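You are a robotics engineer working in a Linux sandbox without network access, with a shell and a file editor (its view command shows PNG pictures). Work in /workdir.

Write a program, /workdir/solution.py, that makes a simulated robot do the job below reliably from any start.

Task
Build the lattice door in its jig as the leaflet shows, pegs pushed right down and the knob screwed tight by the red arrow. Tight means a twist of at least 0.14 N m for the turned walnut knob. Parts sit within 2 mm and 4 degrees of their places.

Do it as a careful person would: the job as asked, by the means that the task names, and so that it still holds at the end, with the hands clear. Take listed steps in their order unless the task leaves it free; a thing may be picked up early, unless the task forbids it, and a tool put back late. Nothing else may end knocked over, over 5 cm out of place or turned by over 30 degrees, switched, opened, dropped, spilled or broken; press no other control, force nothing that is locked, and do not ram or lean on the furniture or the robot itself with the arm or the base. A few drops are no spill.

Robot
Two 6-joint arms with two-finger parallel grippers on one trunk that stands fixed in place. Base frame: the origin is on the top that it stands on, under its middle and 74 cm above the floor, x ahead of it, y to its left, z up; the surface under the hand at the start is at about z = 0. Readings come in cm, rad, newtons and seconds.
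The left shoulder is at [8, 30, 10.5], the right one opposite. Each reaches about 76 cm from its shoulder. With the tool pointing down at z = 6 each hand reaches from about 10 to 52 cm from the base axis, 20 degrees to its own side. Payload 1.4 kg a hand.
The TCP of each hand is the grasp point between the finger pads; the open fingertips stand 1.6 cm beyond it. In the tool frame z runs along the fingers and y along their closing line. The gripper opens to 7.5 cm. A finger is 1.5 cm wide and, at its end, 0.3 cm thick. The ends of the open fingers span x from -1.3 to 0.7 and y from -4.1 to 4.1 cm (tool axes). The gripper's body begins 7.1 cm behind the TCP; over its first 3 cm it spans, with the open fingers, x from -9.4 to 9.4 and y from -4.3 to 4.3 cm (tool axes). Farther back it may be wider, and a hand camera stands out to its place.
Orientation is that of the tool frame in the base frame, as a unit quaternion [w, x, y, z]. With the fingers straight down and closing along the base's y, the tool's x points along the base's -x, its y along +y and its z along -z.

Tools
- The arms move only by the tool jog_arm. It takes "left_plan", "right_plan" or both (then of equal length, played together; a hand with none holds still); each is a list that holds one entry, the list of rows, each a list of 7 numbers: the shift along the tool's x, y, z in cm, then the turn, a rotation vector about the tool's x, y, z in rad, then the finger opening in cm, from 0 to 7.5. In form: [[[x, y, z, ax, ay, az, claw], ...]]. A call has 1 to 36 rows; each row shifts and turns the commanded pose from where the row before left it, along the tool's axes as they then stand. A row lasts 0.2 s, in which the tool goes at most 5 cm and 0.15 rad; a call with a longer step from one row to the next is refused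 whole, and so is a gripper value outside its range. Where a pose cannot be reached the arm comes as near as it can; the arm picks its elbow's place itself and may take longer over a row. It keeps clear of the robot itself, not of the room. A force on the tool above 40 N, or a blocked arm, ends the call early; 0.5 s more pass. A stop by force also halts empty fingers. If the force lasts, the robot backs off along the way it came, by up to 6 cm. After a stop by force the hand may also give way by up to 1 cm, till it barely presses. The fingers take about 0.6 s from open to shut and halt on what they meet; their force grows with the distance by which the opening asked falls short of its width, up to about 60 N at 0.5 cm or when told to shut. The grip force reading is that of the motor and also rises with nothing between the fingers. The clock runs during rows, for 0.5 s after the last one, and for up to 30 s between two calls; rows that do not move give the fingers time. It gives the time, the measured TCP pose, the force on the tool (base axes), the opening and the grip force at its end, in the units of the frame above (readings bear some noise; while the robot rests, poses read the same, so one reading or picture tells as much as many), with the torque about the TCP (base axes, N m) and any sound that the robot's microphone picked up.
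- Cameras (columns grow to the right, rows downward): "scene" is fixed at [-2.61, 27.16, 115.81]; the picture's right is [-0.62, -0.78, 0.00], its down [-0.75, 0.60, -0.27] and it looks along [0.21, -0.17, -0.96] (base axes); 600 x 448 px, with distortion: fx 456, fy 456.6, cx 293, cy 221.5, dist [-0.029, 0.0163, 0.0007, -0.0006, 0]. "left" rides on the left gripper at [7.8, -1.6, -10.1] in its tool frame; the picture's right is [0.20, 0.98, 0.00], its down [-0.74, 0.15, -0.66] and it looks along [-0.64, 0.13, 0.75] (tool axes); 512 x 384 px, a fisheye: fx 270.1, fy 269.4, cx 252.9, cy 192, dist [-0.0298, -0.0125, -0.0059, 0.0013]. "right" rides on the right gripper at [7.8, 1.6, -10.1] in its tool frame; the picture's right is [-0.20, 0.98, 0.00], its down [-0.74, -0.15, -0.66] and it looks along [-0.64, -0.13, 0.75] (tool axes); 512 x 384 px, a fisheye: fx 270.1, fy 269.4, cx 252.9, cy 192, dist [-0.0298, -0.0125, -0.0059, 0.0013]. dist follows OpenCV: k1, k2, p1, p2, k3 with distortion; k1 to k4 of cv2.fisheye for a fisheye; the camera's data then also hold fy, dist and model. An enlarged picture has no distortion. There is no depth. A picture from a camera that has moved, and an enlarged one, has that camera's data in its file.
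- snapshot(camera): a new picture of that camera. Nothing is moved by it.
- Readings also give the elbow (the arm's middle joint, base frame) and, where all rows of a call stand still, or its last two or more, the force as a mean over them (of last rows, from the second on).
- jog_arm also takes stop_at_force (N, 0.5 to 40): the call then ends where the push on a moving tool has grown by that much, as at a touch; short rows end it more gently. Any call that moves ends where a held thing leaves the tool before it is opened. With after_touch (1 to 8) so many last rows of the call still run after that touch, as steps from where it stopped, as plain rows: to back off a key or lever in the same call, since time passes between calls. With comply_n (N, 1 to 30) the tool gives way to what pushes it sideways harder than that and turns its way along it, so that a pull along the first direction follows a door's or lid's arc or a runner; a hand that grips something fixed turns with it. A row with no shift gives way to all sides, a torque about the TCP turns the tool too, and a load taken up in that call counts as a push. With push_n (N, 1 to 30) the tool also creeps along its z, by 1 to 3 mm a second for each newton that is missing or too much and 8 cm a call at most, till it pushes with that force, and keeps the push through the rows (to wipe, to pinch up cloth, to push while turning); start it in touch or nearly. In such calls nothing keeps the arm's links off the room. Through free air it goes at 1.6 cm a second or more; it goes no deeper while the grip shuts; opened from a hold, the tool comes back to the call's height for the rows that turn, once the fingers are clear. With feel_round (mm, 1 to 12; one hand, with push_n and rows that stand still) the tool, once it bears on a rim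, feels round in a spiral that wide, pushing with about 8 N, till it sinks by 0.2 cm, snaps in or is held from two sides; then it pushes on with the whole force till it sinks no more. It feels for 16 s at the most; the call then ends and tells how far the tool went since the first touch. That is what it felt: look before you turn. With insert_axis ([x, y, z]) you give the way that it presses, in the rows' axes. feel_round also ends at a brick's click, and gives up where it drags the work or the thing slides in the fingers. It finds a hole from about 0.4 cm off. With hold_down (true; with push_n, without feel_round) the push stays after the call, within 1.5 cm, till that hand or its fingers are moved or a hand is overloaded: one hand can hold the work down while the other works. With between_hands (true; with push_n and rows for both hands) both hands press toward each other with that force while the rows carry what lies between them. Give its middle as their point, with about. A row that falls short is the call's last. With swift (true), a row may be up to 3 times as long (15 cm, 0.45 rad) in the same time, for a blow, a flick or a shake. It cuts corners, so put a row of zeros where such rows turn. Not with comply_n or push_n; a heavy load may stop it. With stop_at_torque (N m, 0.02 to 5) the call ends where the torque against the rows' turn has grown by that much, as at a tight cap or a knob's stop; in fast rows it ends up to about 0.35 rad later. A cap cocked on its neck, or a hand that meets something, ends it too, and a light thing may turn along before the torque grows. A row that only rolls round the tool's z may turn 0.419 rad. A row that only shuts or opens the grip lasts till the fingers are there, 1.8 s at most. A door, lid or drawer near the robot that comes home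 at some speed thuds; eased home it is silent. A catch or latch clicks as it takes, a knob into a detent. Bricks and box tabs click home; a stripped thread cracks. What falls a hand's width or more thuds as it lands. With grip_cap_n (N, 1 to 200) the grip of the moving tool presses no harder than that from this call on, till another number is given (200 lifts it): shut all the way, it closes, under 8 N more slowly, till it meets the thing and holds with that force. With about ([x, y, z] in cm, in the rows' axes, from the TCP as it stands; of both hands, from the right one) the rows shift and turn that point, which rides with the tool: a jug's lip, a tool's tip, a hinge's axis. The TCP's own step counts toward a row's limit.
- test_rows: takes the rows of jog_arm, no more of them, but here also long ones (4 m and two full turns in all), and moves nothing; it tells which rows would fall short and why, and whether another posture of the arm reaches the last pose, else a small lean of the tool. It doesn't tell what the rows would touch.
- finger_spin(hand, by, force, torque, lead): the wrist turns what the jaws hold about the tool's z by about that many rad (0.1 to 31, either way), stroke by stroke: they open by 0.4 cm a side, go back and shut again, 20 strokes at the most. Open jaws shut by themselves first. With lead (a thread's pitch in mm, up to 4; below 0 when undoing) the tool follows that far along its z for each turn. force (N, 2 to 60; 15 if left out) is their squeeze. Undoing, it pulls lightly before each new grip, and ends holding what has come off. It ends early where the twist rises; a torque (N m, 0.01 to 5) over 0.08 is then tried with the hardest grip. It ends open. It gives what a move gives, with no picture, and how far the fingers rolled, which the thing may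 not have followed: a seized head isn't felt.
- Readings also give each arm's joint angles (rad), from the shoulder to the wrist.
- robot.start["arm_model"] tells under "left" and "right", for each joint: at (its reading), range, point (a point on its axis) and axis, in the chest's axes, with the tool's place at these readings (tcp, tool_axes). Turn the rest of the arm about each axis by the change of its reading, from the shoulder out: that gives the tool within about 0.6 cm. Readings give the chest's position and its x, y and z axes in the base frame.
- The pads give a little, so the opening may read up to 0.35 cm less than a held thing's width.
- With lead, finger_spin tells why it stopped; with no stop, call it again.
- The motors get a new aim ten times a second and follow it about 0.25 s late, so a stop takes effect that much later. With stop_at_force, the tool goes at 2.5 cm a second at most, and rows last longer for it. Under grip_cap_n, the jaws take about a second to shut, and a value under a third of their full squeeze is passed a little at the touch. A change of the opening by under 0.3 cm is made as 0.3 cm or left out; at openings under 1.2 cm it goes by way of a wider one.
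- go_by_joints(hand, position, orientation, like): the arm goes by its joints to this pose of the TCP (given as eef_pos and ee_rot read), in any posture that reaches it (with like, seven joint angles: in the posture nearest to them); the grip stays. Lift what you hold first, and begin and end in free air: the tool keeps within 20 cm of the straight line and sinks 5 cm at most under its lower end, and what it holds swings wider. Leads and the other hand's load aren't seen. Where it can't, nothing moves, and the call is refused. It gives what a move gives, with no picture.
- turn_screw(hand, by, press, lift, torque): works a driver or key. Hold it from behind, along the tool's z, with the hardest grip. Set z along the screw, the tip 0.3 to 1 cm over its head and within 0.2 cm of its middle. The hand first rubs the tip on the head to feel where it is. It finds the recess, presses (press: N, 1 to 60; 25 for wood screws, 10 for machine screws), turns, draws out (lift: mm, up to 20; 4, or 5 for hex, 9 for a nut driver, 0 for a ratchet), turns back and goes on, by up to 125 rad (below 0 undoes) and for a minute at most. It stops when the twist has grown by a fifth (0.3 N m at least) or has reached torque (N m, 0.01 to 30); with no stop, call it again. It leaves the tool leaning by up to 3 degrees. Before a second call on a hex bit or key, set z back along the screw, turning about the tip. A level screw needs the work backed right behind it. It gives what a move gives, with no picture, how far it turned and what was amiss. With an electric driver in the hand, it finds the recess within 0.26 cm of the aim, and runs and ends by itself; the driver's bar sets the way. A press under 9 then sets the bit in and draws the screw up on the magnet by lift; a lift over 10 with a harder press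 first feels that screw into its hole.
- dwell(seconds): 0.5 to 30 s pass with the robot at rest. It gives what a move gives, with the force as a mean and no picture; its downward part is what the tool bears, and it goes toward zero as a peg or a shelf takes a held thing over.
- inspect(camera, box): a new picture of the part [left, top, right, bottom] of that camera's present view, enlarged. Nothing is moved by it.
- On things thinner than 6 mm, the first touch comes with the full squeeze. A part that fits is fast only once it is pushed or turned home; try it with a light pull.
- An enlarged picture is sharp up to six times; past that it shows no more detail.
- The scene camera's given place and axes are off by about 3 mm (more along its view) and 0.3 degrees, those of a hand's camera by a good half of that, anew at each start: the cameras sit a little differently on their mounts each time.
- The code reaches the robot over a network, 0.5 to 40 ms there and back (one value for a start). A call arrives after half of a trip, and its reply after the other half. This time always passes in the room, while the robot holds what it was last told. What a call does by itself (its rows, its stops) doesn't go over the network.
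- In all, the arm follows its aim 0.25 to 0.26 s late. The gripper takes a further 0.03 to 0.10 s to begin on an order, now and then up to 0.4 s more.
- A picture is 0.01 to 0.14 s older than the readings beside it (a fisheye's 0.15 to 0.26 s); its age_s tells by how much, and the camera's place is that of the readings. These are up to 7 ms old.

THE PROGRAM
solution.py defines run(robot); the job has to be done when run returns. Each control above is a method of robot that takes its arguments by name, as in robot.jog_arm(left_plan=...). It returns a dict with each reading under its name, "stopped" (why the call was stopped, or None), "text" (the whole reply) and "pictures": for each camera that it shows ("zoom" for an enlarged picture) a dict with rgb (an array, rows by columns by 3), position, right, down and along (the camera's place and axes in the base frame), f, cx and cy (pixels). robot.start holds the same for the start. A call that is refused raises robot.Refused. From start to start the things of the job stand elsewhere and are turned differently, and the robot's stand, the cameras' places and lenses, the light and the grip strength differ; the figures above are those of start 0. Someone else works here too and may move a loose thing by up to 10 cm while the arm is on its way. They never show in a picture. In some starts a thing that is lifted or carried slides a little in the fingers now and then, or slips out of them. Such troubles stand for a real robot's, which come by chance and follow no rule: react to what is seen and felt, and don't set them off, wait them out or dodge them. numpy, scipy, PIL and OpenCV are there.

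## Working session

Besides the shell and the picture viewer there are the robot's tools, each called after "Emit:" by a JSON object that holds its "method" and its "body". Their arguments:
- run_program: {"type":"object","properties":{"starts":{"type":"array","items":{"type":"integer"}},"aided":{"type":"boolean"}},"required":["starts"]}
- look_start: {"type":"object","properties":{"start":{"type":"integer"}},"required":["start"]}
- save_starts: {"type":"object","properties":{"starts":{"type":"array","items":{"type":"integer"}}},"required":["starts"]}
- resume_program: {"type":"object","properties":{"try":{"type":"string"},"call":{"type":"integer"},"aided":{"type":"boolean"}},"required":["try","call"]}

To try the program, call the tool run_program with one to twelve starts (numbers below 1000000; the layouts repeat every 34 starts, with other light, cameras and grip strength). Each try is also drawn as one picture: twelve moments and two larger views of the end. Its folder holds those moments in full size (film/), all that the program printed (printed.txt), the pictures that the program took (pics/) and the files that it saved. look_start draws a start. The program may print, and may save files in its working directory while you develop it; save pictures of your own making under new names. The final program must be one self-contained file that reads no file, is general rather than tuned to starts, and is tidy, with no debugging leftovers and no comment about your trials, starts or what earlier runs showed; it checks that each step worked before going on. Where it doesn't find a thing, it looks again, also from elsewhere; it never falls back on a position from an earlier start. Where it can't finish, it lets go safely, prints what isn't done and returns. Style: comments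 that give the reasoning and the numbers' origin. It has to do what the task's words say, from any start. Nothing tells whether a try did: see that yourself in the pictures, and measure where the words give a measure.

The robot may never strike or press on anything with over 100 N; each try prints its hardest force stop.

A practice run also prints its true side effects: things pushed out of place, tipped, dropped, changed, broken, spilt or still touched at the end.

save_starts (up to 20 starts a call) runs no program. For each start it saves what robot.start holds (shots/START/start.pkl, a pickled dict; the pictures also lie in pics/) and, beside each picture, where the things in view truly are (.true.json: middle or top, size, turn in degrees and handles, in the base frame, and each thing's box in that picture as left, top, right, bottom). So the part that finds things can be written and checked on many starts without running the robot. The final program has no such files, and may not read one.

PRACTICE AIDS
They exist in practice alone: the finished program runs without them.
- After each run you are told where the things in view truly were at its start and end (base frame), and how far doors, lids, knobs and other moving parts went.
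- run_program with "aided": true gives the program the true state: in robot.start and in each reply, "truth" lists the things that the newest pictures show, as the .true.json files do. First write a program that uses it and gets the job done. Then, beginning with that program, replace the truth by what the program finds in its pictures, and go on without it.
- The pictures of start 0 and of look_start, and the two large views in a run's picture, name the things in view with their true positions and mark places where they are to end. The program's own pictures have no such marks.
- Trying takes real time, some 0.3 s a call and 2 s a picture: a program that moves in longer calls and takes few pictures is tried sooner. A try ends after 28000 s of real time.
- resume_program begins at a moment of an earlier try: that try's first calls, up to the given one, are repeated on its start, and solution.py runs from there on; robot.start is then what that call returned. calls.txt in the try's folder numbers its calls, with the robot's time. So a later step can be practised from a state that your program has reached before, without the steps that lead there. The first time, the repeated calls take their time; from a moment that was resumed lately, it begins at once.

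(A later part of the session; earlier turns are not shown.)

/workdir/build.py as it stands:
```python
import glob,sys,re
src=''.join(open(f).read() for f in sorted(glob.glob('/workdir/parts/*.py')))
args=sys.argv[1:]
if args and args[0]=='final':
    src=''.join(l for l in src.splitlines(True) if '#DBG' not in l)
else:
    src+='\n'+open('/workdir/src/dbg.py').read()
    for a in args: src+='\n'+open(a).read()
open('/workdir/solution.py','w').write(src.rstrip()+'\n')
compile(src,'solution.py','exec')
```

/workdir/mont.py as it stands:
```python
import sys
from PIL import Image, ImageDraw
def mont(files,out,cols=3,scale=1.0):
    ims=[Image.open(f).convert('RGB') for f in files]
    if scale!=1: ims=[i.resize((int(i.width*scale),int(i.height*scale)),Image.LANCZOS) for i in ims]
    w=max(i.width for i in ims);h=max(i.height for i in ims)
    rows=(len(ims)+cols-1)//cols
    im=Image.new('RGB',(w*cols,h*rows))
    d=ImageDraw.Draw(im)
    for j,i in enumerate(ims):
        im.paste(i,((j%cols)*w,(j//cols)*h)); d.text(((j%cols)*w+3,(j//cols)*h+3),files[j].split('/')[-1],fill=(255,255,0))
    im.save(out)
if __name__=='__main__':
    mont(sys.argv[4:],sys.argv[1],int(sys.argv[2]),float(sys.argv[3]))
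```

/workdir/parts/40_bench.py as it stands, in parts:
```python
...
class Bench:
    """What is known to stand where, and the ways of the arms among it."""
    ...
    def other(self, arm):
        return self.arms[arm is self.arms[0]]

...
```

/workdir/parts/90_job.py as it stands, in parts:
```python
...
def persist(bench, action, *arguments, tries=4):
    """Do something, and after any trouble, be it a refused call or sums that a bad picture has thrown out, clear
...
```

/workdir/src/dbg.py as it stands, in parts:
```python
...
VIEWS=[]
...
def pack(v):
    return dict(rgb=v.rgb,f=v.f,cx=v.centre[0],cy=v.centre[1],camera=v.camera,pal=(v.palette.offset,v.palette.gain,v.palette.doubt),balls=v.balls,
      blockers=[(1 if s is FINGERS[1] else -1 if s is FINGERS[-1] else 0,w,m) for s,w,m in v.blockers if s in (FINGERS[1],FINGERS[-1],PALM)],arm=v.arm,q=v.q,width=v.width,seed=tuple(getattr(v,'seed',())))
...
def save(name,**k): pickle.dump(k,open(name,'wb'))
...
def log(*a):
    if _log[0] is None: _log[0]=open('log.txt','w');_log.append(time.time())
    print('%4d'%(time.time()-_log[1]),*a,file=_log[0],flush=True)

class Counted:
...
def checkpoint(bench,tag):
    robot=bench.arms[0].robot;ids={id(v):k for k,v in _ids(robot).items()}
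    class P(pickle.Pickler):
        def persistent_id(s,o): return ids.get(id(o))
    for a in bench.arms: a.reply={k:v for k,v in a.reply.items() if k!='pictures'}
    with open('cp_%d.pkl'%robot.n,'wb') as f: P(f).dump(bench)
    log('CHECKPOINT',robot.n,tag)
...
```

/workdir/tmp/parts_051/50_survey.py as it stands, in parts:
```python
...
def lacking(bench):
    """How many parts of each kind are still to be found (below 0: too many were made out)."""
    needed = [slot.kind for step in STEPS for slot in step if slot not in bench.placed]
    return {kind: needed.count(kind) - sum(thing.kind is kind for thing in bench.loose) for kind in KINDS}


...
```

View /workdir/runs/052_start85/film.png

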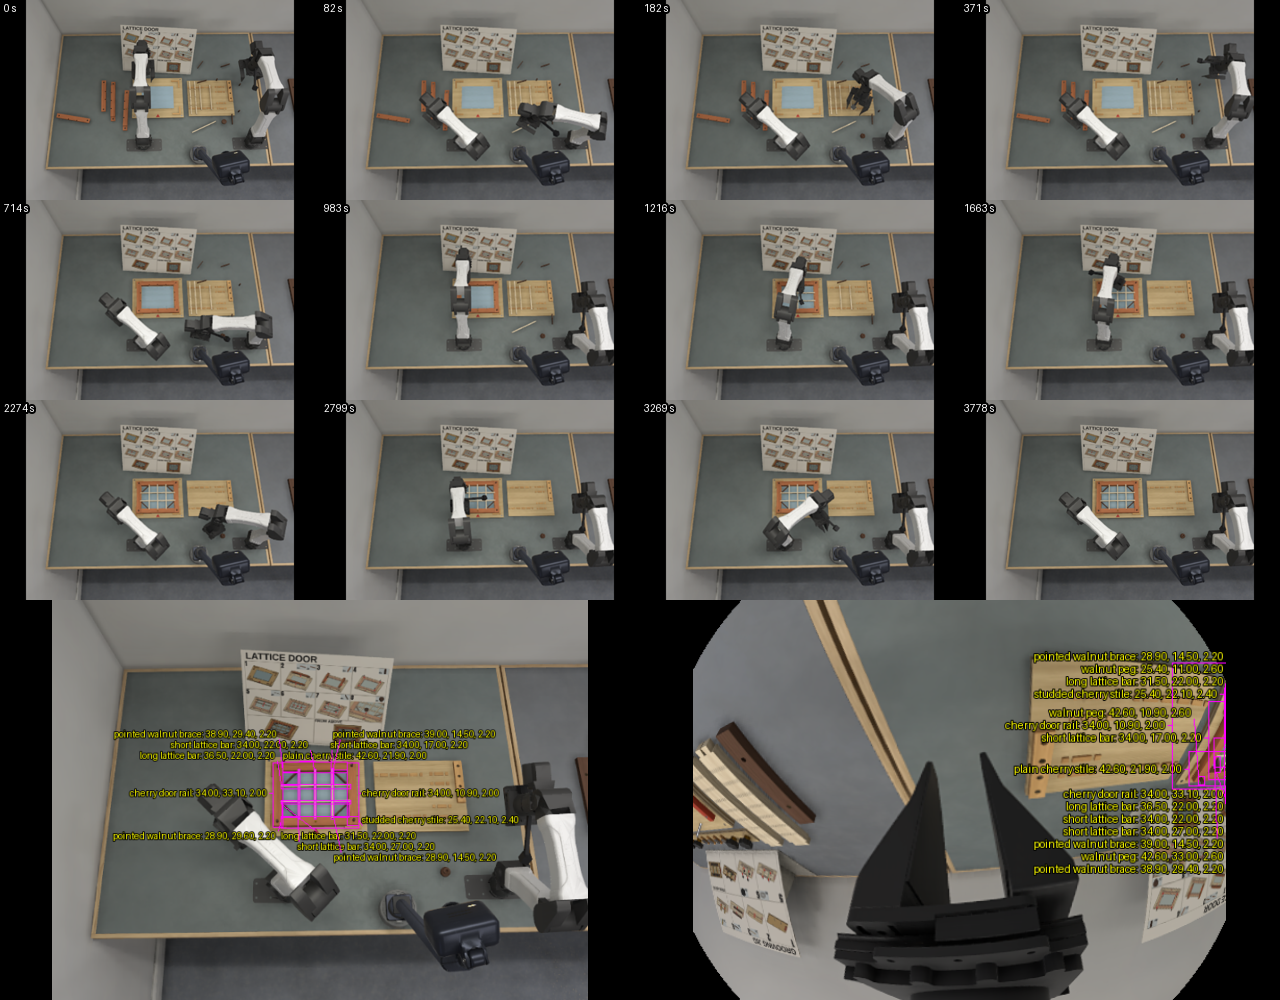

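```bash
cd /workdir; sed -n '215,525p' parts/50_survey.py
```

```text
    pale = chart.blend(views, lambda view, rgb, _: view.palette.shares(rgb)[:, [WHITE, MAPLE]])[0].sum(axis=2)
    patch = cv2.morphologyEx((cv2.blur(pale, (3, 3)) > 0.6).astype(np.uint8), cv2.MORPH_OPEN, np.ones((5, 5)))
    patch[:int(-BENCH_X[0] / chart.cell)] = 0
    columns = np.flatnonzero(patch.any(axis=0))
    edge = chart.points.reshape(*chart.shape, 3)[patch.argmax(axis=0)[columns], columns]
    foot = edge[:0]
    for a, b in zip(edge, edge[40:]):
        on_line = edge[np.abs(np.cross(edge - a, unit(b - a))[:, 2]) < 0.5]
        foot = max(foot, on_line, key=len)
    if len(foot) * chart.cell > 25:
        # It is an A3 sheet that leans back by 30 degrees; the box also takes in the fold behind it.
        middle, axes = (foot[0] + foot[-1]) / 2, rot((heading(foot[-1] - foot[0]) - math.pi / 2) * Z)
        half = max(21.5, np.linalg.norm(foot[-1] - foot[0]) / 2, 43 - np.linalg.norm(foot[-1] - foot[0]) / 2)
        bench.leaflet = (pose(middle, axes @ rot(0.52 * Y)) @ pose((7.7, 0, 15)), (8, half, 16))
        log("leaflet", apply(inv(bench.jig), middle), half)  #DBG


def strongest_strip(points, width):
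    """Among scattered points, the straight unbroken strip of this width that holds the most. Returns its
    middle, heading and length, and which points are in it."""
    angles = np.arange(120) * math.pi / 120
    across = (points[:, :2] - points[:, :2].mean(axis=0)) @ np.array([-np.sin(angles), np.cos(angles)])
    bins = np.round((across - across.min()) / 0.1).astype(int)
    counts = np.array([np.bincount(column, minlength=bins.max() + 1) for column in bins.T], np.float32)
    counts = cv2.blur(cv2.blur(counts, (int(width / 0.1) | 1, 1), borderType=cv2.BORDER_CONSTANT), (5, 1))
    angle, offset = np.unravel_index(counts.argmax(), counts.shape)
    inside = np.abs(bins[:, angle] - offset) * 0.1 <= width / 2 + 0.1
    along = points @ [math.cos(angles[angle]), math.sin(angles[angle]), 0]
    ordered = np.sort(along[inside])
    run = max(np.split(ordered, np.flatnonzero(np.diff(ordered) > 1.5) + 1), key=len)
    inside &= (along >= run[0]) & (along <= run[-1])
    middle = points[inside].mean(axis=0)
    middle += ((run[0] + run[-1]) / 2 - along[inside].mean()) * rot(angles[angle] * Z)[:, 0]
    return middle, angles[angle], run[-1] - run[0] + 0.2, inside


def rest_on(ground, middle, yaw, kind, rest, overhang=0.3):
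    """The pose of a part that lies in one of its rests along a heading over a point. Like any straight thing,
    it bears on the highest line between two points of the ground to either side of its middle."""
    corners, axes = np.vstack([apply(rest, block.corners) for block in kind.shape.blocks]), rot(yaw * Z)
    half = max(corners[:, 0].max() - overhang, 0.1)
    spots = np.linspace(-half, half, 2 * math.ceil(half / 0.4) + 2)
    heights = ground.heights(middle + np.outer(spots, axes[:, 0]))
    near, far = np.split(np.array([spots, heights]), 2, axis=1)
    slopes = (far[1] - near[1][:, None]) / (far[0] - near[0][:, None])
    levels = near[1][:, None] - slopes * near[0][:, None] - 1e-3 * np.abs(slopes)
    slope = slopes.flat[levels.argmax()] * (not kind.round)
    return pose((*middle[:2], levels.max() - corners[:, 2].min()), axes @ rot(-math.atan(slope) * Y)) @ rest


def resting(ground, middle, yaw, kind, rest):
    """The poses that such a part may have: its ends may or may not reach a step, and a peg may be in a hole."""
    where, other = (rest_on(ground, middle, yaw, kind, rest, overhang) for overhang in (0.2, 1.3))
    if kind is PEG and abs(rest[2, 2]) > 0.9 and where[2, 3] > 3:
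        return [where, shifted(where, -1.0 * Z)]
    return [where, other] if gap(where, other)[0] > 0.1 else [where]


def guesses(kinds, ground, material, middle, yaw, length):
    """Those of these kinds of part, with poses, that might show as this strip."""
    for kind in kinds:
        for rest in kind.rests if kind.material == material else ():
            half = np.abs(rest[:3, :3]) @ kind.half
            # A part may show shorter where it is hidden, and longer by its height in a slanting view.
            spare = 2 * half[0] - length
            if -1.5 - 1.5 * half[2] < spare < 1.5 + 0.9 * half[0]:
                for shift in (0,) if abs(spare) < 1 else (-spare / 2, 0, spare / 2):
                    for where in resting(ground, middle + shift * rot(yaw * Z)[:, 0], yaw, kind, rest):
                        yield kind, where


def seated(ground, kind, where, eye):
    """A single view tells depth badly: move a fitted pose along the line of sight till it rests on the ground.
    Returns that pose, if it is near, and how far the part's ends had to go."""
    frame, sight = axis_frame(kind, where), where[:3, 3] - eye
    rest = max(kind.rests, key=lambda rest: (frame @ rest)[:3, 2] @ where[:3, 2] if kind.round
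               else np.trace(kind.twins @ inv(where) @ frame @ rest, axis1=1, axis2=2).max())
    options = []
    for option in resting(ground, where[:3, 3], heading(frame[:3, 0]), kind, rest):
        option = shifted(option, sight * [1, 1, 0] * (option[2, 3] - where[2, 3]) / sight[2])
        option = min(option @ kind.twins, key=lambda twin: gap(twin, where)[1])
        options.append((gap(option, where)[0] + np.abs((option - where)[2, :3]) @ kind.half * 0.7, option))
    distance, option = min(options, key=lambda pair: pair[0])
    return (option if distance < 1.1 else where), distance


def axis_frame(kind, where):
    """A level frame at a part's middle, with its x along the part."""
    axis = where[:3, 2] if kind.round else where[:3, 0]
    return pose(where[:3, 3], rot(heading(axis) * Z))


def filling(view, shape, where, others):
    """The pixels that a shape covers, one in four of them, with the material that it shows at each."""
    labels = np.full(view.rgb.shape[:2], OTHER, np.uint8)
    for block in shape.blocks:
        corners = apply(where, block.corners)
        hull = cv2.convexHull(np.round(8 * view.project(corners)).astype(np.int32))
        cv2.fillConvexPoly(labels, hull, block.material, shift=3)
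    rows, columns = 2 * np.argwhere(labels[::2, ::2] != OTHER).T
    pixels = np.column_stack([columns, rows])
    seen = ~view.hidden(view.on_level(pixels, where[2, 3] + 0.2), others)
    return view.rgb[rows[seen], columns[seen]], labels[rows[seen], columns[seen]]


def weigh(view, kind, where, doubt, others):
    """Fit a part to a view. Returns the evidence for it and its pose. The evidence, in pixels along the part,
    is that of the edges that agree and of the inside that has the right colour, less what fails to show."""
    fit = match([view], [(kind.shape, where)], axis_frame(kind, where), doubt, others)
    weigh.fit = fit  #DBG
    where = fit.motion @ where
    colours, labels = filling(view, kind.shape, where, others)
    if not fit.traces or len(labels) < 8:
        return -1.0, where
    trace, own = fit.traces[0], np.sum(view.palette.shares(colours) * KIN[labels], axis=1).mean()
    outline = trace.outline * trace.length
    edges = (trace.agreed - np.where(trace.outline, 0.22, 0.06)) @ trace.length
    fit.own = own, edges / (outline.sum() + 30)  #DBG
    if own < 0.45 or edges < 0.08 * (outline.sum() + 30):
        return -1.0, where
    # Where a whole stretch of the part shows no outline on either side, the part is not there.
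    stretch = ((apply(inv(where), trace.points)[:, 0] + 15) / 1.5).astype(int)
    lengths = np.bincount(stretch, outline)
    missing = lengths @ (np.bincount(stretch, outline * trace.agreed) < 0.15 * lengths)
    return edges - 2 * missing + (own - 0.7) * outline.sum(), where


def right_way_round(views, kind, where, others):
    """A long part fills the same box after a half turn about any axis. With the pose held fast, the edges that
    these four share count alike, and the notches and laps decide."""
    turns, merits = [np.eye(4)] + [turned(math.pi * axis) for axis in (X, Y, Z)], np.zeros(4)
    for view in views:
        fitted = match([view], [(kind.shape, where)], where, [0.15] * 3 + [0.02, 0.01, 0.01], others).motion @ where
        for k, turn in enumerate(turns):
            fit = match([view], [(kind.shape, fitted @ turn)], where, [0.02] + [1e-3] * 2 + [1e-4] * 3, others)
            merits[k] += sum((trace.agreed - np.where(trace.outline, 0.3, 0.15)) @ trace.length for trace in fit.traces)
    log("   round", kind.name, merits.astype(int))  #DBG
    return where @ turns[merits.argmax()]


def has_stud(view, stile):
    """Whether brass shows where the stud of an upright stile would stand."""
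    points = STUD + list(itertools.product(*[np.linspace(-0.7, 0.7, 15)] * 2, [0]))
    shares = view.palette.shares(view.colours(view.project(apply(stile, points))[None]))[0]
    return np.mean(shares[:, BRASS] > 0.6) > 0.06


Strip = collections.namedtuple("Strip", "material middle yaw length")


def axis_points(strip, beyond=0.0):
    return strip.middle + np.outer(np.linspace(-1, 1, 9) * (strip.length / 2 + beyond), rot(strip.yaw * Z)[:, 0])


def find_strips(bench, views, middle=(0, 0, 0), radius=200, doubted=()):
    """Strips of the parts' colours that these views show, apart from the parts that are known and not doubted."""
    # Seen from above, a brace is 0.4 cm wide. The coarse map, which is fooled less often, may just miss that.
    chart = bench_map(bench, 0.1 if radius < 8 else 0.14 if bench.surveys > 1 else 0.2, middle, radius)
    chart.points[:, 2] += Room(bench.fixtures(combs=False)).heights(chart.points)
    known = [(thing.kind.shape, thing.pose, 0.35) for thing in bench.loose if thing not in doubted]
    if bench.leaflet:
        known.append((Shape([box(*np.outer(bench.leaflet[1], (-1, 1)), WHITE)], spacing=50), bench.leaflet[0], 0.3))

    def unexplained(view, rgb, pixels):
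        """A part may have fallen on the door, so built-in parts explain only their own colours."""
        shares, beyond = view.palette.shares(rgb)[:, [CHERRY, MAPLE, WALNUT]], view.on_level(pixels, 0)
        for material, margin, columns in ((CHERRY, 0.3, [0]), (MAPLE, 0.25, [1]), (WALNUT, 0.25, [0, 2])):
            bodies = [(t.kind.shape, t.pose, margin) for t in bench.placed.values() if t.kind.material == material]
            if bodies:
                shares[np.ix_(view.hidden(beyond, bodies), columns)] = 0
        return shares

    shares, _ = chart.blend(views, unexplained, known)
    cherry, maple, walnut = (cv2.blur(shares[..., k], (3, 3)) for k in range(3))
    # Walnut that stands on wood shines as red as cherry, but cherry parts are all broad.
    broad = cv2.morphologyEx((cherry > 0.5).astype(np.uint8), cv2.MORPH_OPEN, np.ones((int(1.2 / chart.cell),) * 2))
    slim = (cherry + walnut > 0.5) & (cv2.dilate(broad, np.ones((int(1.8 / chart.cell),) * 2)) == 0)
    for material, mask, width, least in ((CHERRY, broad > 0, 2.8, 8), (MAPLE, maple > 0.5, 0.8, 1.5),
                                         (WALNUT, slim, 0.9, 0.27)):
        count, labels = cv2.connectedComponents(cv2.dilate(mask.astype(np.uint8), np.ones((5, 5))))
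        for label in range(1, count):
            points = chart.points[(mask & (labels == label)).ravel()]
            while len(points):
                *strip, inside = strongest_strip(points, width)
                if inside.sum() * chart.cell ** 2 < least:
                    break
                yield Strip(material, *strip)
                local = (points - strip[0]) @ rot(strip[1] * Z)
                points = points[(np.abs(local[:, 0]) > strip[2] / 2 + 0.6) | (np.abs(local[:, 1]) > width / 2 + 0.6)]


def covered(thing, strip):
    """The share of a strip that a part of its material explains."""
    inside = np.abs(apply(inv(thing.pose), axis_points(strip, -0.1 * strip.length))) < thing.kind.half + 1
    return inside.all(axis=1).mean() * (thing.kind.material == strip.material)


def overlap(a, b):
    """Whether much of one part lies over or under the other, or in it."""
    one, other = carried(a.pose, a.kind.spheres), carried(b.pose, b.kind.spheres)
    touching = cdist(one[:, :2], other[:, :2]) - one[:, 3:] - other[:, 3] < 0.1
    return a.kind.material == b.kind.material and max(touching.any(axis=0).mean(), touching.any(axis=1).mean()) > 0.4


def examine(bench, seed, kinds):
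    """Look at a strip from half a radian to either side, where notches show as gaps and a standing peg differs
    from a lying one, and if need be from above. Add the parts that it is made of; those that were thought to lie
    there have to stand up to them."""
    arm, ends, views, found = nearer_arm(bench, seed.middle), axis_points(seed, 2.5), [], []
    rivals = [thing for thing in bench.loose if covered(thing, seed)]
    for slant in (-0.55, 0.55, 0):
        side = rot(seed.yaw * Z) @ rot(slant * X) @ Z
        if not found and any(bench.go_to_one(arm, bench.vantages(arm, ends, distance + 0.3 * seed.length, side))
                             for distance in (17, 23, 30)):
            bearings(bench, arm)
            views.append(bench.view(arm, np.vstack([ends + 2.5 * way for way in (X, Y, -X, -Y, Z)])))
            views[-1].seed = seed  #DBG
            found = make_out(bench, views, seed, kinds, rivals) if len(views) > 1 else []
    log("id", seed.middle, len(views), [(t.kind.name[:5], face(t), int(t.evidence), t.dbg[2]) for t in sorted(found, key=lambda t: -t.evidence)[:4]], [(t.kind.name[:5], int(t.evidence)) for t in rivals])  #DBG
    best = max(found, key=lambda thing: thing.evidence, default=None)
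    if best and 2 * best.kind.half[0] > seed.length + 4:  # both ends have to be in view to tell bars apart
        return examine(bench, Strip(seed.material, best.place, heading(best.pose[:3, 0]), 2 * best.kind.half[0]), kinds)
    bench.loose, others = [thing for thing in bench.loose if thing not in rivals], bench.bodies(-0.25)
    for thing in sorted(found + rivals, key=lambda thing: -thing.evidence):
        as_high = [known for known in bench.placed.values() if known.place[2] + 0.5 > thing.place[2]]
        if any(overlap(thing, known) for known in bench.loose + as_high):
            continue
        bench.loose.append(thing)
        if thing in found: dump("id", *thing.dbg[:2]); del thing.dbg  #DBG
        if thing in found and thing.kind.half[0] > 5:
            thing.pose = right_way_round(views, thing.kind, thing.pose, others)
            if thing.kind in (STUDDED, PLAIN) and thing.pose[2, 2] > 0.9:
                thing.kind = STUDDED if any(has_stud(view, thing.pose) for view in views) else PLAIN
            arm.locate(views[-1:], [(thing.kind.shape, thing.pose)], others, looseness(arm, thing, 0.3))


def looseness(arm, thing, doubt):
    """The covariance of a loose part's pose in a tool's frame: if it lies level, its height is known."""
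    up = np.abs(thing.pose[2, :3])
    slanted = (max(up[2], math.hypot(*up[:2])) if thing.kind.round else up.max()) < 0.9998
    off_level = [0.15, 0.1, 0.03] if slanted else [0.03, 0.004, 0.004]
    return spread(inv(arm.tool) @ axis_frame(thing.kind, thing.pose),
                  [doubt, doubt, *off_level, doubt / max(thing.kind.half[0], 2)])


def make_out(bench, views, seed, kinds, rivals):
    """The parts that a strip may be. A guess that fits one view has to fit another, and should rest on the ground."""
    ground, others, found = Room(bench.fixtures(combs=False)), bench.bodies(-0.25), []
    for view in views:
        for strip in find_strips(bench, [view], seed.middle, seed.length / 2 + 5, rivals):
            if strip.material != seed.material or cdist(axis_points(strip), axis_points(seed)).min() > 2:
                continue
            doubt = [0.5, 0.35, 0.2, 0.1, 0.02 + 0.1 / strip.length, 0.02 + 0.2 / strip.length]
            tried = [(*weigh(view, kind, where, doubt, others), kind) for kind, where in guesses(kinds, ground, *strip)]
            tried.sort(key=lambda entry: -entry[0])
            for (evidence, where, kind), other in itertools.product(tried[:4], views):
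                if evidence > 0 and other is not view:
                    more, second = weigh(other, kind, where, [0.25] * 3 + [0.05, 0.02, 0.02], others)
                    eye = (view.camera + other.camera)[:3, 3] / 2
                    rest, afloat = seated(ground, kind, blend(where, second, 0.5), eye)
                    doubtful = (gap(where, second)[0] / 1.2) ** 2 + np.clip((afloat - 0.5) / 1.4, 0, 0.7) ** 2
                    if more > 0:
                        found.append(Thing(kind, rest, (evidence + more) * math.exp(-doubtful)))
                        found[-1].dbg = other, weigh.fit, (int(evidence), int(more), round(gap(where, second)[0], 1), round(float(afloat), 1))  #DBG
    return found


def lacking(bench):
    """How many parts of each kind are still to be found (below 0: too many were made out)."""
    needed = [slot.kind for step in STEPS for slot in step if slot not in bench.placed]
    return {kind: needed.count(kind) - sum(thing.kind is kind for thing in bench.loose) for kind in KINDS}


def examine_all(bench, seeds):
    """Examine the seeds that may be a lacking part: hand by hand, the nearest one next, but for those that a
    found part explains."""
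    materials = {kind.material for kind, count in lacking(bench).items() if count > 0}
    kinds = list(dict.fromkeys(slot.kind for step in STEPS for slot in step if slot not in bench.placed))
    seeds, last = [seed for seed in seeds if seed.material in materials], bench.arms[0].tool[:3, 3]
    while seeds:
        seed = seeds.pop(int(np.argmin([np.linalg.norm(s.middle - last) + 100 * (s.middle[1] > 0) for s in seeds])))
        if all(covered(thing, seed) < 1 for thing in bench.loose):
            examine(bench, seed, kinds)
            last = seed.middle


def survey(bench):
    """Look over the whole bench, each time from other places, and examine all that is not known yet."""
    shift = (0, 1, -1)[bench.surveys % 3]
    bench.surveys += 1
    bench.loose = [thing for thing in bench.loose if lacking(bench)[thing.kind] >= 0]  # of too many, one is wrong
    xs, ys = np.add((-22, 0, 21), -5 * abs(shift)), np.linspace(BENCH_Y[0] + 12, BENCH_Y[1] - 12, 6) + 6 * shift
    views = scan(bench, [apply(bench.jig, (x, y, 0)) for k, y in enumerate(ys) for x in xs[::(-1) ** k]])
    find_tray(bench, views)
    if bench.leaflet is None:
        find_leaflet(bench, views)
    examine_all(bench, find_strips(bench, views))
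    inventory(bench)  #DBG
    bench.scan = [v.number for v in views]  #DBG


def look_round(bench, place):
    """Find what lies unknown within 18 cm of a place, and in an enlarged picture what is small and nearer."""
    place = place * [1, 1, 0]
    views = scan(bench, [place])
    if views:
        near = bench.view(nearer_arm(bench, place), place + 12 * np.array([X, Y, -X, -Y]))
        examine_all(bench, find_strips(bench, [near] + views, place, 18))
    inventory(bench)  #DBG
```

```bash
cd /workdir; cat src/dbg.py; cat > src/x80.py <<'E'
def run(robot):
    robot = Counted(robot)
    bench = Bench(robot)
    first = persist(bench, find_jig, tries=2)
    for arm in (first, bench.other(first)):
        persist(bench, set_up, arm)
    persist(bench, survey)
    log("LACK", {k.name: v for k, v in lacking(bench).items()})
    save("scan.pkl", views=[pack(v) for v in VIEWS], scan=bench.scan, jig=bench.jig, tray=bench.tray, leaflet=bench.leaflet)
    checkpoint(bench, "x")
E
python3 build.py src/x80.py; head -3 runs/052_start85/calls.txt
```

```text
import pickle, time
from PIL import Image
np.set_printoptions(precision=3,suppress=True,linewidth=200)
def draw(view,traces=(),k=1,gain=1.3):
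    im=cv2.resize(np.clip(view.rgb*float(gain),0,255).astype(np.uint8),None,fx=k,fy=k,interpolation=cv2.INTER_CUBIC)
    for t in traces:
        if t.view is not view: continue
        ag=getattr(t,'agreed',np.ones(len(t.pixels)))
        for p,a in zip(t.pixels,ag):
            cv2.circle(im,tuple(int(round(x)) for x in ((p+.5)*k-.5)*16),16,(0,255,0) if a>.3 else (255,255,0) if a>.1 else (255,0,0),-1,cv2.LINE_AA,4)
    return im
_n=[0]
def dump(tag,view,*fits):
    if tag in NODUMP: return
    _n[0]+=1
    Image.fromarray(draw(view,[t for f in fits if f for t in f.traces])).save('d%04d_%s.jpg'%(_n[0],tag),quality=88)
def deg(six): return np.r_[six[:3],np.degrees(six[3:])]

VIEWS=[]
def keep_view(arm,view):
    view.arm=arm.name;view.number=len(VIEWS);view.q=arm.q;view.width=arm.width;VIEWS.append(view)
def pack(v):
    return dict(rgb=v.rgb,f=v.f,cx=v.centre[0],cy=v.centre[1],camera=v.camera,pal=(v.palette.offset,v.palette.gain,v.palette.doubt),balls=v.balls,
      blockers=[(1 if s is FINGERS[1] else -1 if s is FINGERS[-1] else 0,w,m) for s,w,m in v.blockers if s in (FINGERS[1],FINGERS[-1],PALM)],arm=v.arm,q=v.q,width=v.width,seed=tuple(getattr(v,'seed',())))
def unpack(d):
    p=Palette();p.offset,p.gain,p.doubt=d['pal']
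    v=View(d,d['camera'],p,[(FINGERS[k] if k else PALM,w,m) for k,w,m in d['blockers']]);v.balls=d['balls'];v.arm=d['arm'];v.q=d['q'];v.width=d['width'];v.seed=d.get('seed');return v
def save(name,**k): pickle.dump(k,open(name,'wb'))
_log=[None]
def log(*a):
    if _log[0] is None: _log[0]=open('log.txt','w');_log.append(time.time())
    print('%4d'%(time.time()-_log[1]),*a,file=_log[0],flush=True)

class Counted:
    def __init__(s,robot,n=0,limit=3600): watchdog(limit);s.r=robot;s.n=n;s.start=robot.start;s.Refused=robot.Refused
    def __getattr__(s,k):
        f=getattr(s.r,k)
        def g(**a):
            s.n+=1;return f(**a)
        return g
def _ids(robot):
    o={'robot':robot,'Bench':Bench,'Arm':Arm,'Thing':Thing,'Palette':Palette}
    for i,k in enumerate(KINDS): o['k%d'%i]=k
    for i,k in enumerate(s for st in STEPS for s in st): o['s%d'%i]=k
    return o
def checkpoint(bench,tag):
    robot=bench.arms[0].robot;ids={id(v):k for k,v in _ids(robot).items()}
    class P(pickle.Pickler):
        def persistent_id(s,o): return ids.get(id(o))
    for a in bench.arms: a.reply={k:v for k,v in a.reply.items() if k!='pictures'}
    with open('cp_%d.pkl'%robot.n,'wb') as f: P(f).dump(bench)
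    log('CHECKPOINT',robot.n,tag)
def restore(robot,path):
    ids=_ids(robot)
    class U(pickle.Unpickler):
        def persistent_load(s,k): return ids[k]
    if robot is not None: robot.n=int(path.split('_')[-1][:-4])
    return U(open(path,'rb')).load()
def face(t):
    up=t.pose[2,:3];k=np.abs(up).argmax();return ('+' if up[k]>0 else '-')+'xyz'[k]
def inventory(bench):
    log([sum(t.kind is k for t in bench.loose) for k in KINDS],' '.join('%s%s(%.0f,%.0f,%.1f)'%(t.kind.name[:3],face(t),*t.place) for t in bench.loose))
NODUMP=('align','spot','mount','side')
import signal, threading, os, sys
def watchdog(seconds):
    def boom(*a): raise SystemExit('watchdog')
    try: signal.signal(signal.SIGALRM,boom);signal.alarm(seconds)
    except ValueError: pass
    t=threading.Timer(seconds+20,lambda:os._exit(3));t.daemon=True;t.start()
1 0.1 s test_rows
2 2.4 s jog_arm
3 2.4 s test_rows
```

Emit:
{"method": "resume_program", "body": {"try": "052_start85", "call": 0}}

```text
refused: call: 1 to 4740 in that try
```

```bash
cd /workdir; sed -n '1,75p' parts/20_vision.py; sed -n '1,60p' parts/50_survey.py
```

```text
# ------------------------------------------------------------------------------------------------ vision

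# Materials as log(R/G), log(G/B) with their scatter, and the range of log(G) about that of lit plywood.
# Adding 14 to the 8-bit values undoes the toe of the sRGB curve, so that shade leaves these ratios alone.
COLOURS = np.array([
    (-0.048, 0.028, 0.030, -1.40, -0.10),  # mat
    (0.040, 0.050, 0.040, -2.50, -0.80),  # black
    (-0.138, -0.057, 0.030, -0.70, 0.40),  # blue
    (0.163, 0.329, 0.040, -0.90, 0.35),  # plywood
    (0.273, 0.426, 0.045, -1.00, 0.30),  # beech
    (0.515, 0.415, 0.055, -1.40, -0.10),  # cherry
    (0.305, 0.230, 0.055, -2.00, -0.50),  # walnut
    (0.110, 0.205, 0.035, -0.60, 0.60),  # maple
    (0.028, 0.056, 0.030, -0.50, 0.80),  # white
    (0.220, 0.850, 0.120, -1.60, 0.50),  # brass
], np.float32)
# Side faces take on the colour of what lies beside them, so each material may partly pass for some others.
KIN = np.eye(OTHER + 1, dtype=np.float32)
KIN[MAPLE, [PLY, BEECH, WHITE]] = 0.35, 0.35, 0.5
KIN[WALNUT, [CHERRY, BLACK]] = 0.45, 0.25
KIN[CHERRY, WALNUT] = 0.3


def chroma(rgb):
    return np.log(rgb + np.float32(14)) @ np.array([[1, 0, 0], [-1, 1, 1], [0, -1, 0]], np.float32)


class Palette:
    """Tells materials apart for one camera, whose cast and gain are taken from the jig's plywood and panel."""

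    def __init__(self):
        self.offset, self.gain, self.doubt = np.array([0, 0, math.log(150)], np.float32), 1.0, 2.0

    def learn(self, plywood, panel):
        plywood, panel = chroma(plywood), chroma(panel)
        span = COLOURS[PLY, :2] - COLOURS[BLUE, :2]
        self.gain = float((plywood - panel)[:2] @ span / (span @ span))
        middle = (plywood + panel)[:2] / 2 - self.gain * (COLOURS[PLY, :2] + COLOURS[BLUE, :2]) / 2
        self.offset, self.doubt = np.array([*middle, plywood[2]], np.float32), 1.0

    def shares(self, rgb):
        """The likelihood of each material, along a new last axis."""
        c = (chroma(rgb) - self.offset)[..., None]
        hue = (c[..., 0, :] / self.gain - COLOURS[:, 0]) ** 2 + (c[..., 1, :] / self.gain - COLOURS[:, 1]) ** 2
        light = np.maximum(np.maximum(COLOURS[:, 3] - c[..., 2, :], c[..., 2, :] - COLOURS[:, 4]), 0)
        misfit = (hue / COLOURS[:, 2] ** 2 + (light / 0.12) ** 2) / self.doubt ** 2
        weight = (1 + misfit / 8) ** -5
        weight = np.concatenate([weight, np.full_like(weight[..., :1], 0.002)], axis=-1)
        return weight / weight.sum(axis=-1, keepdims=True)


def shaded(eye, points, balls):
    """Which points lie behind one of these spheres as seen from an eye."""
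    rays, hidden = points - eye, np.zeros(len(points), bool)
    lengths = np.linalg.norm(rays, axis=1)
    for ball, radius in zip(balls[:, :3] - eye, balls[:, 3]):
        ahead = np.clip(rays @ ball / lengths, 0, lengths)
        hidden |= (ball @ ball + ahead * (ahead - 2 * rays @ ball / lengths) < radius ** 2) & (ahead > 0)
    return hidden


class View:
    """A picture without distortion, the pose of its camera, and the bodies of the robot that block it."""

    def __init__(self, picture, camera, palette, blockers=()):
        self.rgb, self.f = picture["rgb"], picture["f"]
        self.centre = np.array([picture["cx"], picture["cy"]])
        self.camera, self.palette, self.blockers = camera, palette, list(blockers)
        self.size, self.balls = np.array(self.rgb.shape[1::-1]), np.zeros((0, 4))

    def project(self, points):
        local = apply(inv(self.camera), points)
        return self.centre + self.f * local[..., :2] / np.maximum(local[..., 2:], 0.1)

    def inside(self, pixels, border=2):
# ------------------------------------------------------------------------------------------ finding things

class Map:
    """A grid of points over a part of the bench, on which views are laid together."""

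    def __init__(self, frame, low, high, cell, height):
        xs, ys = np.arange(low[0], high[0], cell), np.arange(low[1], high[1], cell)
        self.cell, self.shape = cell, (len(xs), len(ys))
        grid = np.stack([*np.meshgrid(xs, ys, indexing="ij"), np.full(self.shape, height)], axis=-1)
        self.points = apply(frame, grid.reshape(-1, 3))

    def blend(self, views, features, bodies=()):
        """features(view, colours, pixels) at each point, from the steepest view that sees it, and where any does."""
        total, best = None, np.full(len(self.points), 0.35)
        for view in views:
            pixels = view.project(self.points)
            steep = unit(view.camera[:3, 3] - self.points)[:, 2]
            seen = np.flatnonzero(view.inside(pixels) & (steep > best))
            seen = seen[~view.hidden(self.points[seen], bodies)]
            values = features(view, view.colours(pixels.reshape(*self.shape, 2)).reshape(-1, 3)[seen], pixels[seen])
            total = np.zeros((len(best), values.shape[1]), np.float32) if total is None else total
            total[seen], best[seen] = values, steep[seen]
        return total.reshape(*self.shape, -1), best.reshape(self.shape) > 0.35

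    def find_plate(self, views, half, sign):
        """The likeliest pose, up to a half turn, of a rectangle that is warmer (sign 1) or colder (-1) in
        colour than each of its four borders, and by how much."""
        span = COLOURS[PLY, :2] - COLOURS[BLUE, :2]
        warmth, seen = self.blend(views, lambda view, rgb, _: chroma(rgb)[:, :2] @ span[:, None] / (span @ span))
        warmth, seen = sign * warmth[..., 0] * seen, seen.astype(np.float32)
        size = math.ceil((math.hypot(*half) + 3) / self.cell)
        u, v = np.mgrid[-size:size + 1, -size:size + 1] * self.cell
        best = (-1.0, None)
        for yaw in np.arange(-math.pi / 2, math.pi / 2 - 0.01, math.pi / 16):
            x, y = u * math.cos(yaw) + v * math.sin(yaw), v * math.cos(yaw) - u * math.sin(yaw)
            along, across = np.abs(x) < half[0], np.abs(y) < half[1]
            masks = [along & across] + [across & (np.abs(x - s * (half[0] + 1.2)) < 1.2) for s in (-1, 1)]
            masks += [along & (np.abs(y - s * (half[1] + 1.2)) < 1.2) for s in (-1, 1)]
            kernels = [(mask / mask.sum()).astype(np.float32) for mask in masks]
            shares = np.array([cv2.filter2D(seen, -1, k, borderType=cv2.BORDER_CONSTANT) for k in kernels])
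            means = np.array([cv2.filter2D(warmth, -1, k, borderType=cv2.BORDER_CONSTANT) for k in kernels])
            means /= np.maximum(shares, 0.01)
            contrast = means[0] - (means[1:].max(axis=0) + means[1:].mean(axis=0)) / 2
            merit = np.where(shares.min(axis=0) > 0.35, contrast, -1)
            if merit.max() > best[0]:
                best = (float(merit.max()), pose(self.points[merit.argmax()] * [1, 1, 0], rot(yaw * Z)))
        return best


def sample(view, points):
    """The median colour of those points that show."""
    points = points[view.inside(view.project(points)) & ~view.hidden(points)]
    return np.median(view.colours(view.project(points)[None])[0], axis=0) if len(points) > 2 else None


def learn_colours(view, jig):
    grid = np.array([(x, y, BOARD) for x in np.arange(-11, 11.1, 0.5) for y in np.arange(-13, 13.1, 0.5)])
    x, y = np.abs(grid[:, :2]).T
    colours = [sample(view, apply(jig, grid[mask])) for mask in ((x > 7.8) & (y < 7.5) | (y > 10.2) & (x < 5),
                                                                 (x < 6) & (y < 8.5))]
```

```bash
cd /workdir; cat src/pics.py; python3 src/pics.py runs/052_start85 1784 1873; cat src/x70.py
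```

```text
import sys,glob,os,subprocess
R=sys.argv[1];a,b=float(sys.argv[2]),float(sys.argv[3]);step=int(sys.argv[4]) if len(sys.argv)>4 else 1
calls=[l.split() for l in open(R+'/calls.txt') if 'inspect' in l or 'snapshot' in l]
pics=sorted((p for p in glob.glob(R+'/pics/*.png') if not os.path.basename(p).startswith('000')),key=lambda p:int(os.path.basename(p).split('_')[0]))
sel=[(c,p) for c,p in zip(calls,pics) if a<=float(c[1])<=b][::step]
print([(c[0],c[1],os.path.basename(p)) for c,p in sel])
subprocess.run(['python3','mont.py','tmp/m.png','4','0.8']+[p for _,p in sel])
[('2882', '1794.2', '2947_zoom.png'), ('2885', '1796.4', '2950_zoom.png'), ('2888', '1798.4', '2953_zoom.png'), ('2891', '1800.5', '2956_zoom.png'), ('2894', '1802.9', '2959_zoom.png'), ('2899', '1808.6', '2964_zoom.png'), ('2902', '1812.3', '2967_zoom.png'), ('2905', '1814.5', '2970_zoom.png'), ('2908', '1816.5', '2973_zoom.png'), ('2911', '1818.5', '2976_zoom.png'), ('2914', '1822.2', '2979_zoom.png'), ('2917', '1825.0', '2982_zoom.png'), ('2920', '1827.4', '2985_zoom.png'), ('2923', '1829.6', '2988_zoom.png'), ('2926', '1831.6', '2991_zoom.png'), ('2929', '1834.2', '2994_zoom.png'), ('2932', '1840.6', '2997_zoom.png'), ('2933', '1840.7', '2998_zoom.png'), ('2938', '1852.1', '3004_zoom.png'), ('2939', '1852.1', '3005_zoom.png'), ('2942', '1856.1', '3008_zoom.png'), ('2943', '1856.2', '3009_zoom.png'), ('2948', '1867.3', '3014_zoom.png'), ('2949', '1867.3', '3015_zoom.png'), ('2952', '1870.6', '3018_zoom.png'), ('2953', '1870.6', '3019_zoom.png')]
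def revive(robot,cp):
    robot=Counted(robot,0,900);bench=restore(robot,cp);bench.robot=robot
    for a in bench.arms:
        a.robot=robot;a.reply=robot.start;a.note(reading_pose(robot.start,a.name));a.aim=a.read;a.astray=True;a.lag=np.zeros(6)
        a.opening=a.width=min(robot.start[a.name+'_width'],7.5);a.load=a.hold=None
    return bench
def truth(bench,tag):
    r=bench.robot.snapshot(camera='scene')
    print(tag)
    for t in r['truth']:
        if any(k in t['name'] for k in ('rail','stile','peg')): print('  ',{k:v for k,v in t.items() if k not in('box','handles','size')})
def run(robot):
    bench=revive(robot,'/workdir/runs/045_start34/cp_750.pkl')
    pegs=STEPS[3]
    for s in pegs[:2]: bench.placed[s]=Thing(PEG,slot_pose(bench,s))
    for at in ([27.978,-22.223],[41.451,-21.179]):
        bench.loose.remove(min((t for t in bench.loose if t.kind is PEG),key=lambda t:np.linalg.norm(t.place[:2]-at)))
    for a in bench.arms: bench.park(a)
    truth(bench,'start')
    right,left=bench.arms
    where=slot_pose(bench,pegs[2])
    pts=apply(bench.jig,[(x,-11.05,2) for x in (-11,0,11)])
    for side in (unit(bench.jig[:3,:3]@[0,-1,0.5]),unit(bench.jig[:3,:3]@[1,-0.3,0.7])):
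        for arm in (right,left):
            if any(bench.go_to_one(arm,bench.vantages(arm,pts,d,side)[:6]) for d in (22,28)):
                for k,p in enumerate((pts,pts[:1]+np.array([X,Y,-X,-Y])*3,pts[2:]+np.array([X,Y,-X,-Y])*3)):
                    v=bench.view(arm,p);_n[0]+=1;Image.fromarray(v.rgb.astype(np.uint8)).save('v%02d.png'%_n[0])
                break
    arm=left
    top=shifted(where,bench.jig[:3,:3]@[-1.5,0,-1.2])
    tool=stance(arm,bench.room(arm,parked=True),PEG,where,PEG.grips[0],SPARES[2])
    bench.travel(arm,raised(tool,6),0)
    tamp(arm,top)
    for a in bench.arms: bench.park(a)
    truth(bench,'tamped')
```

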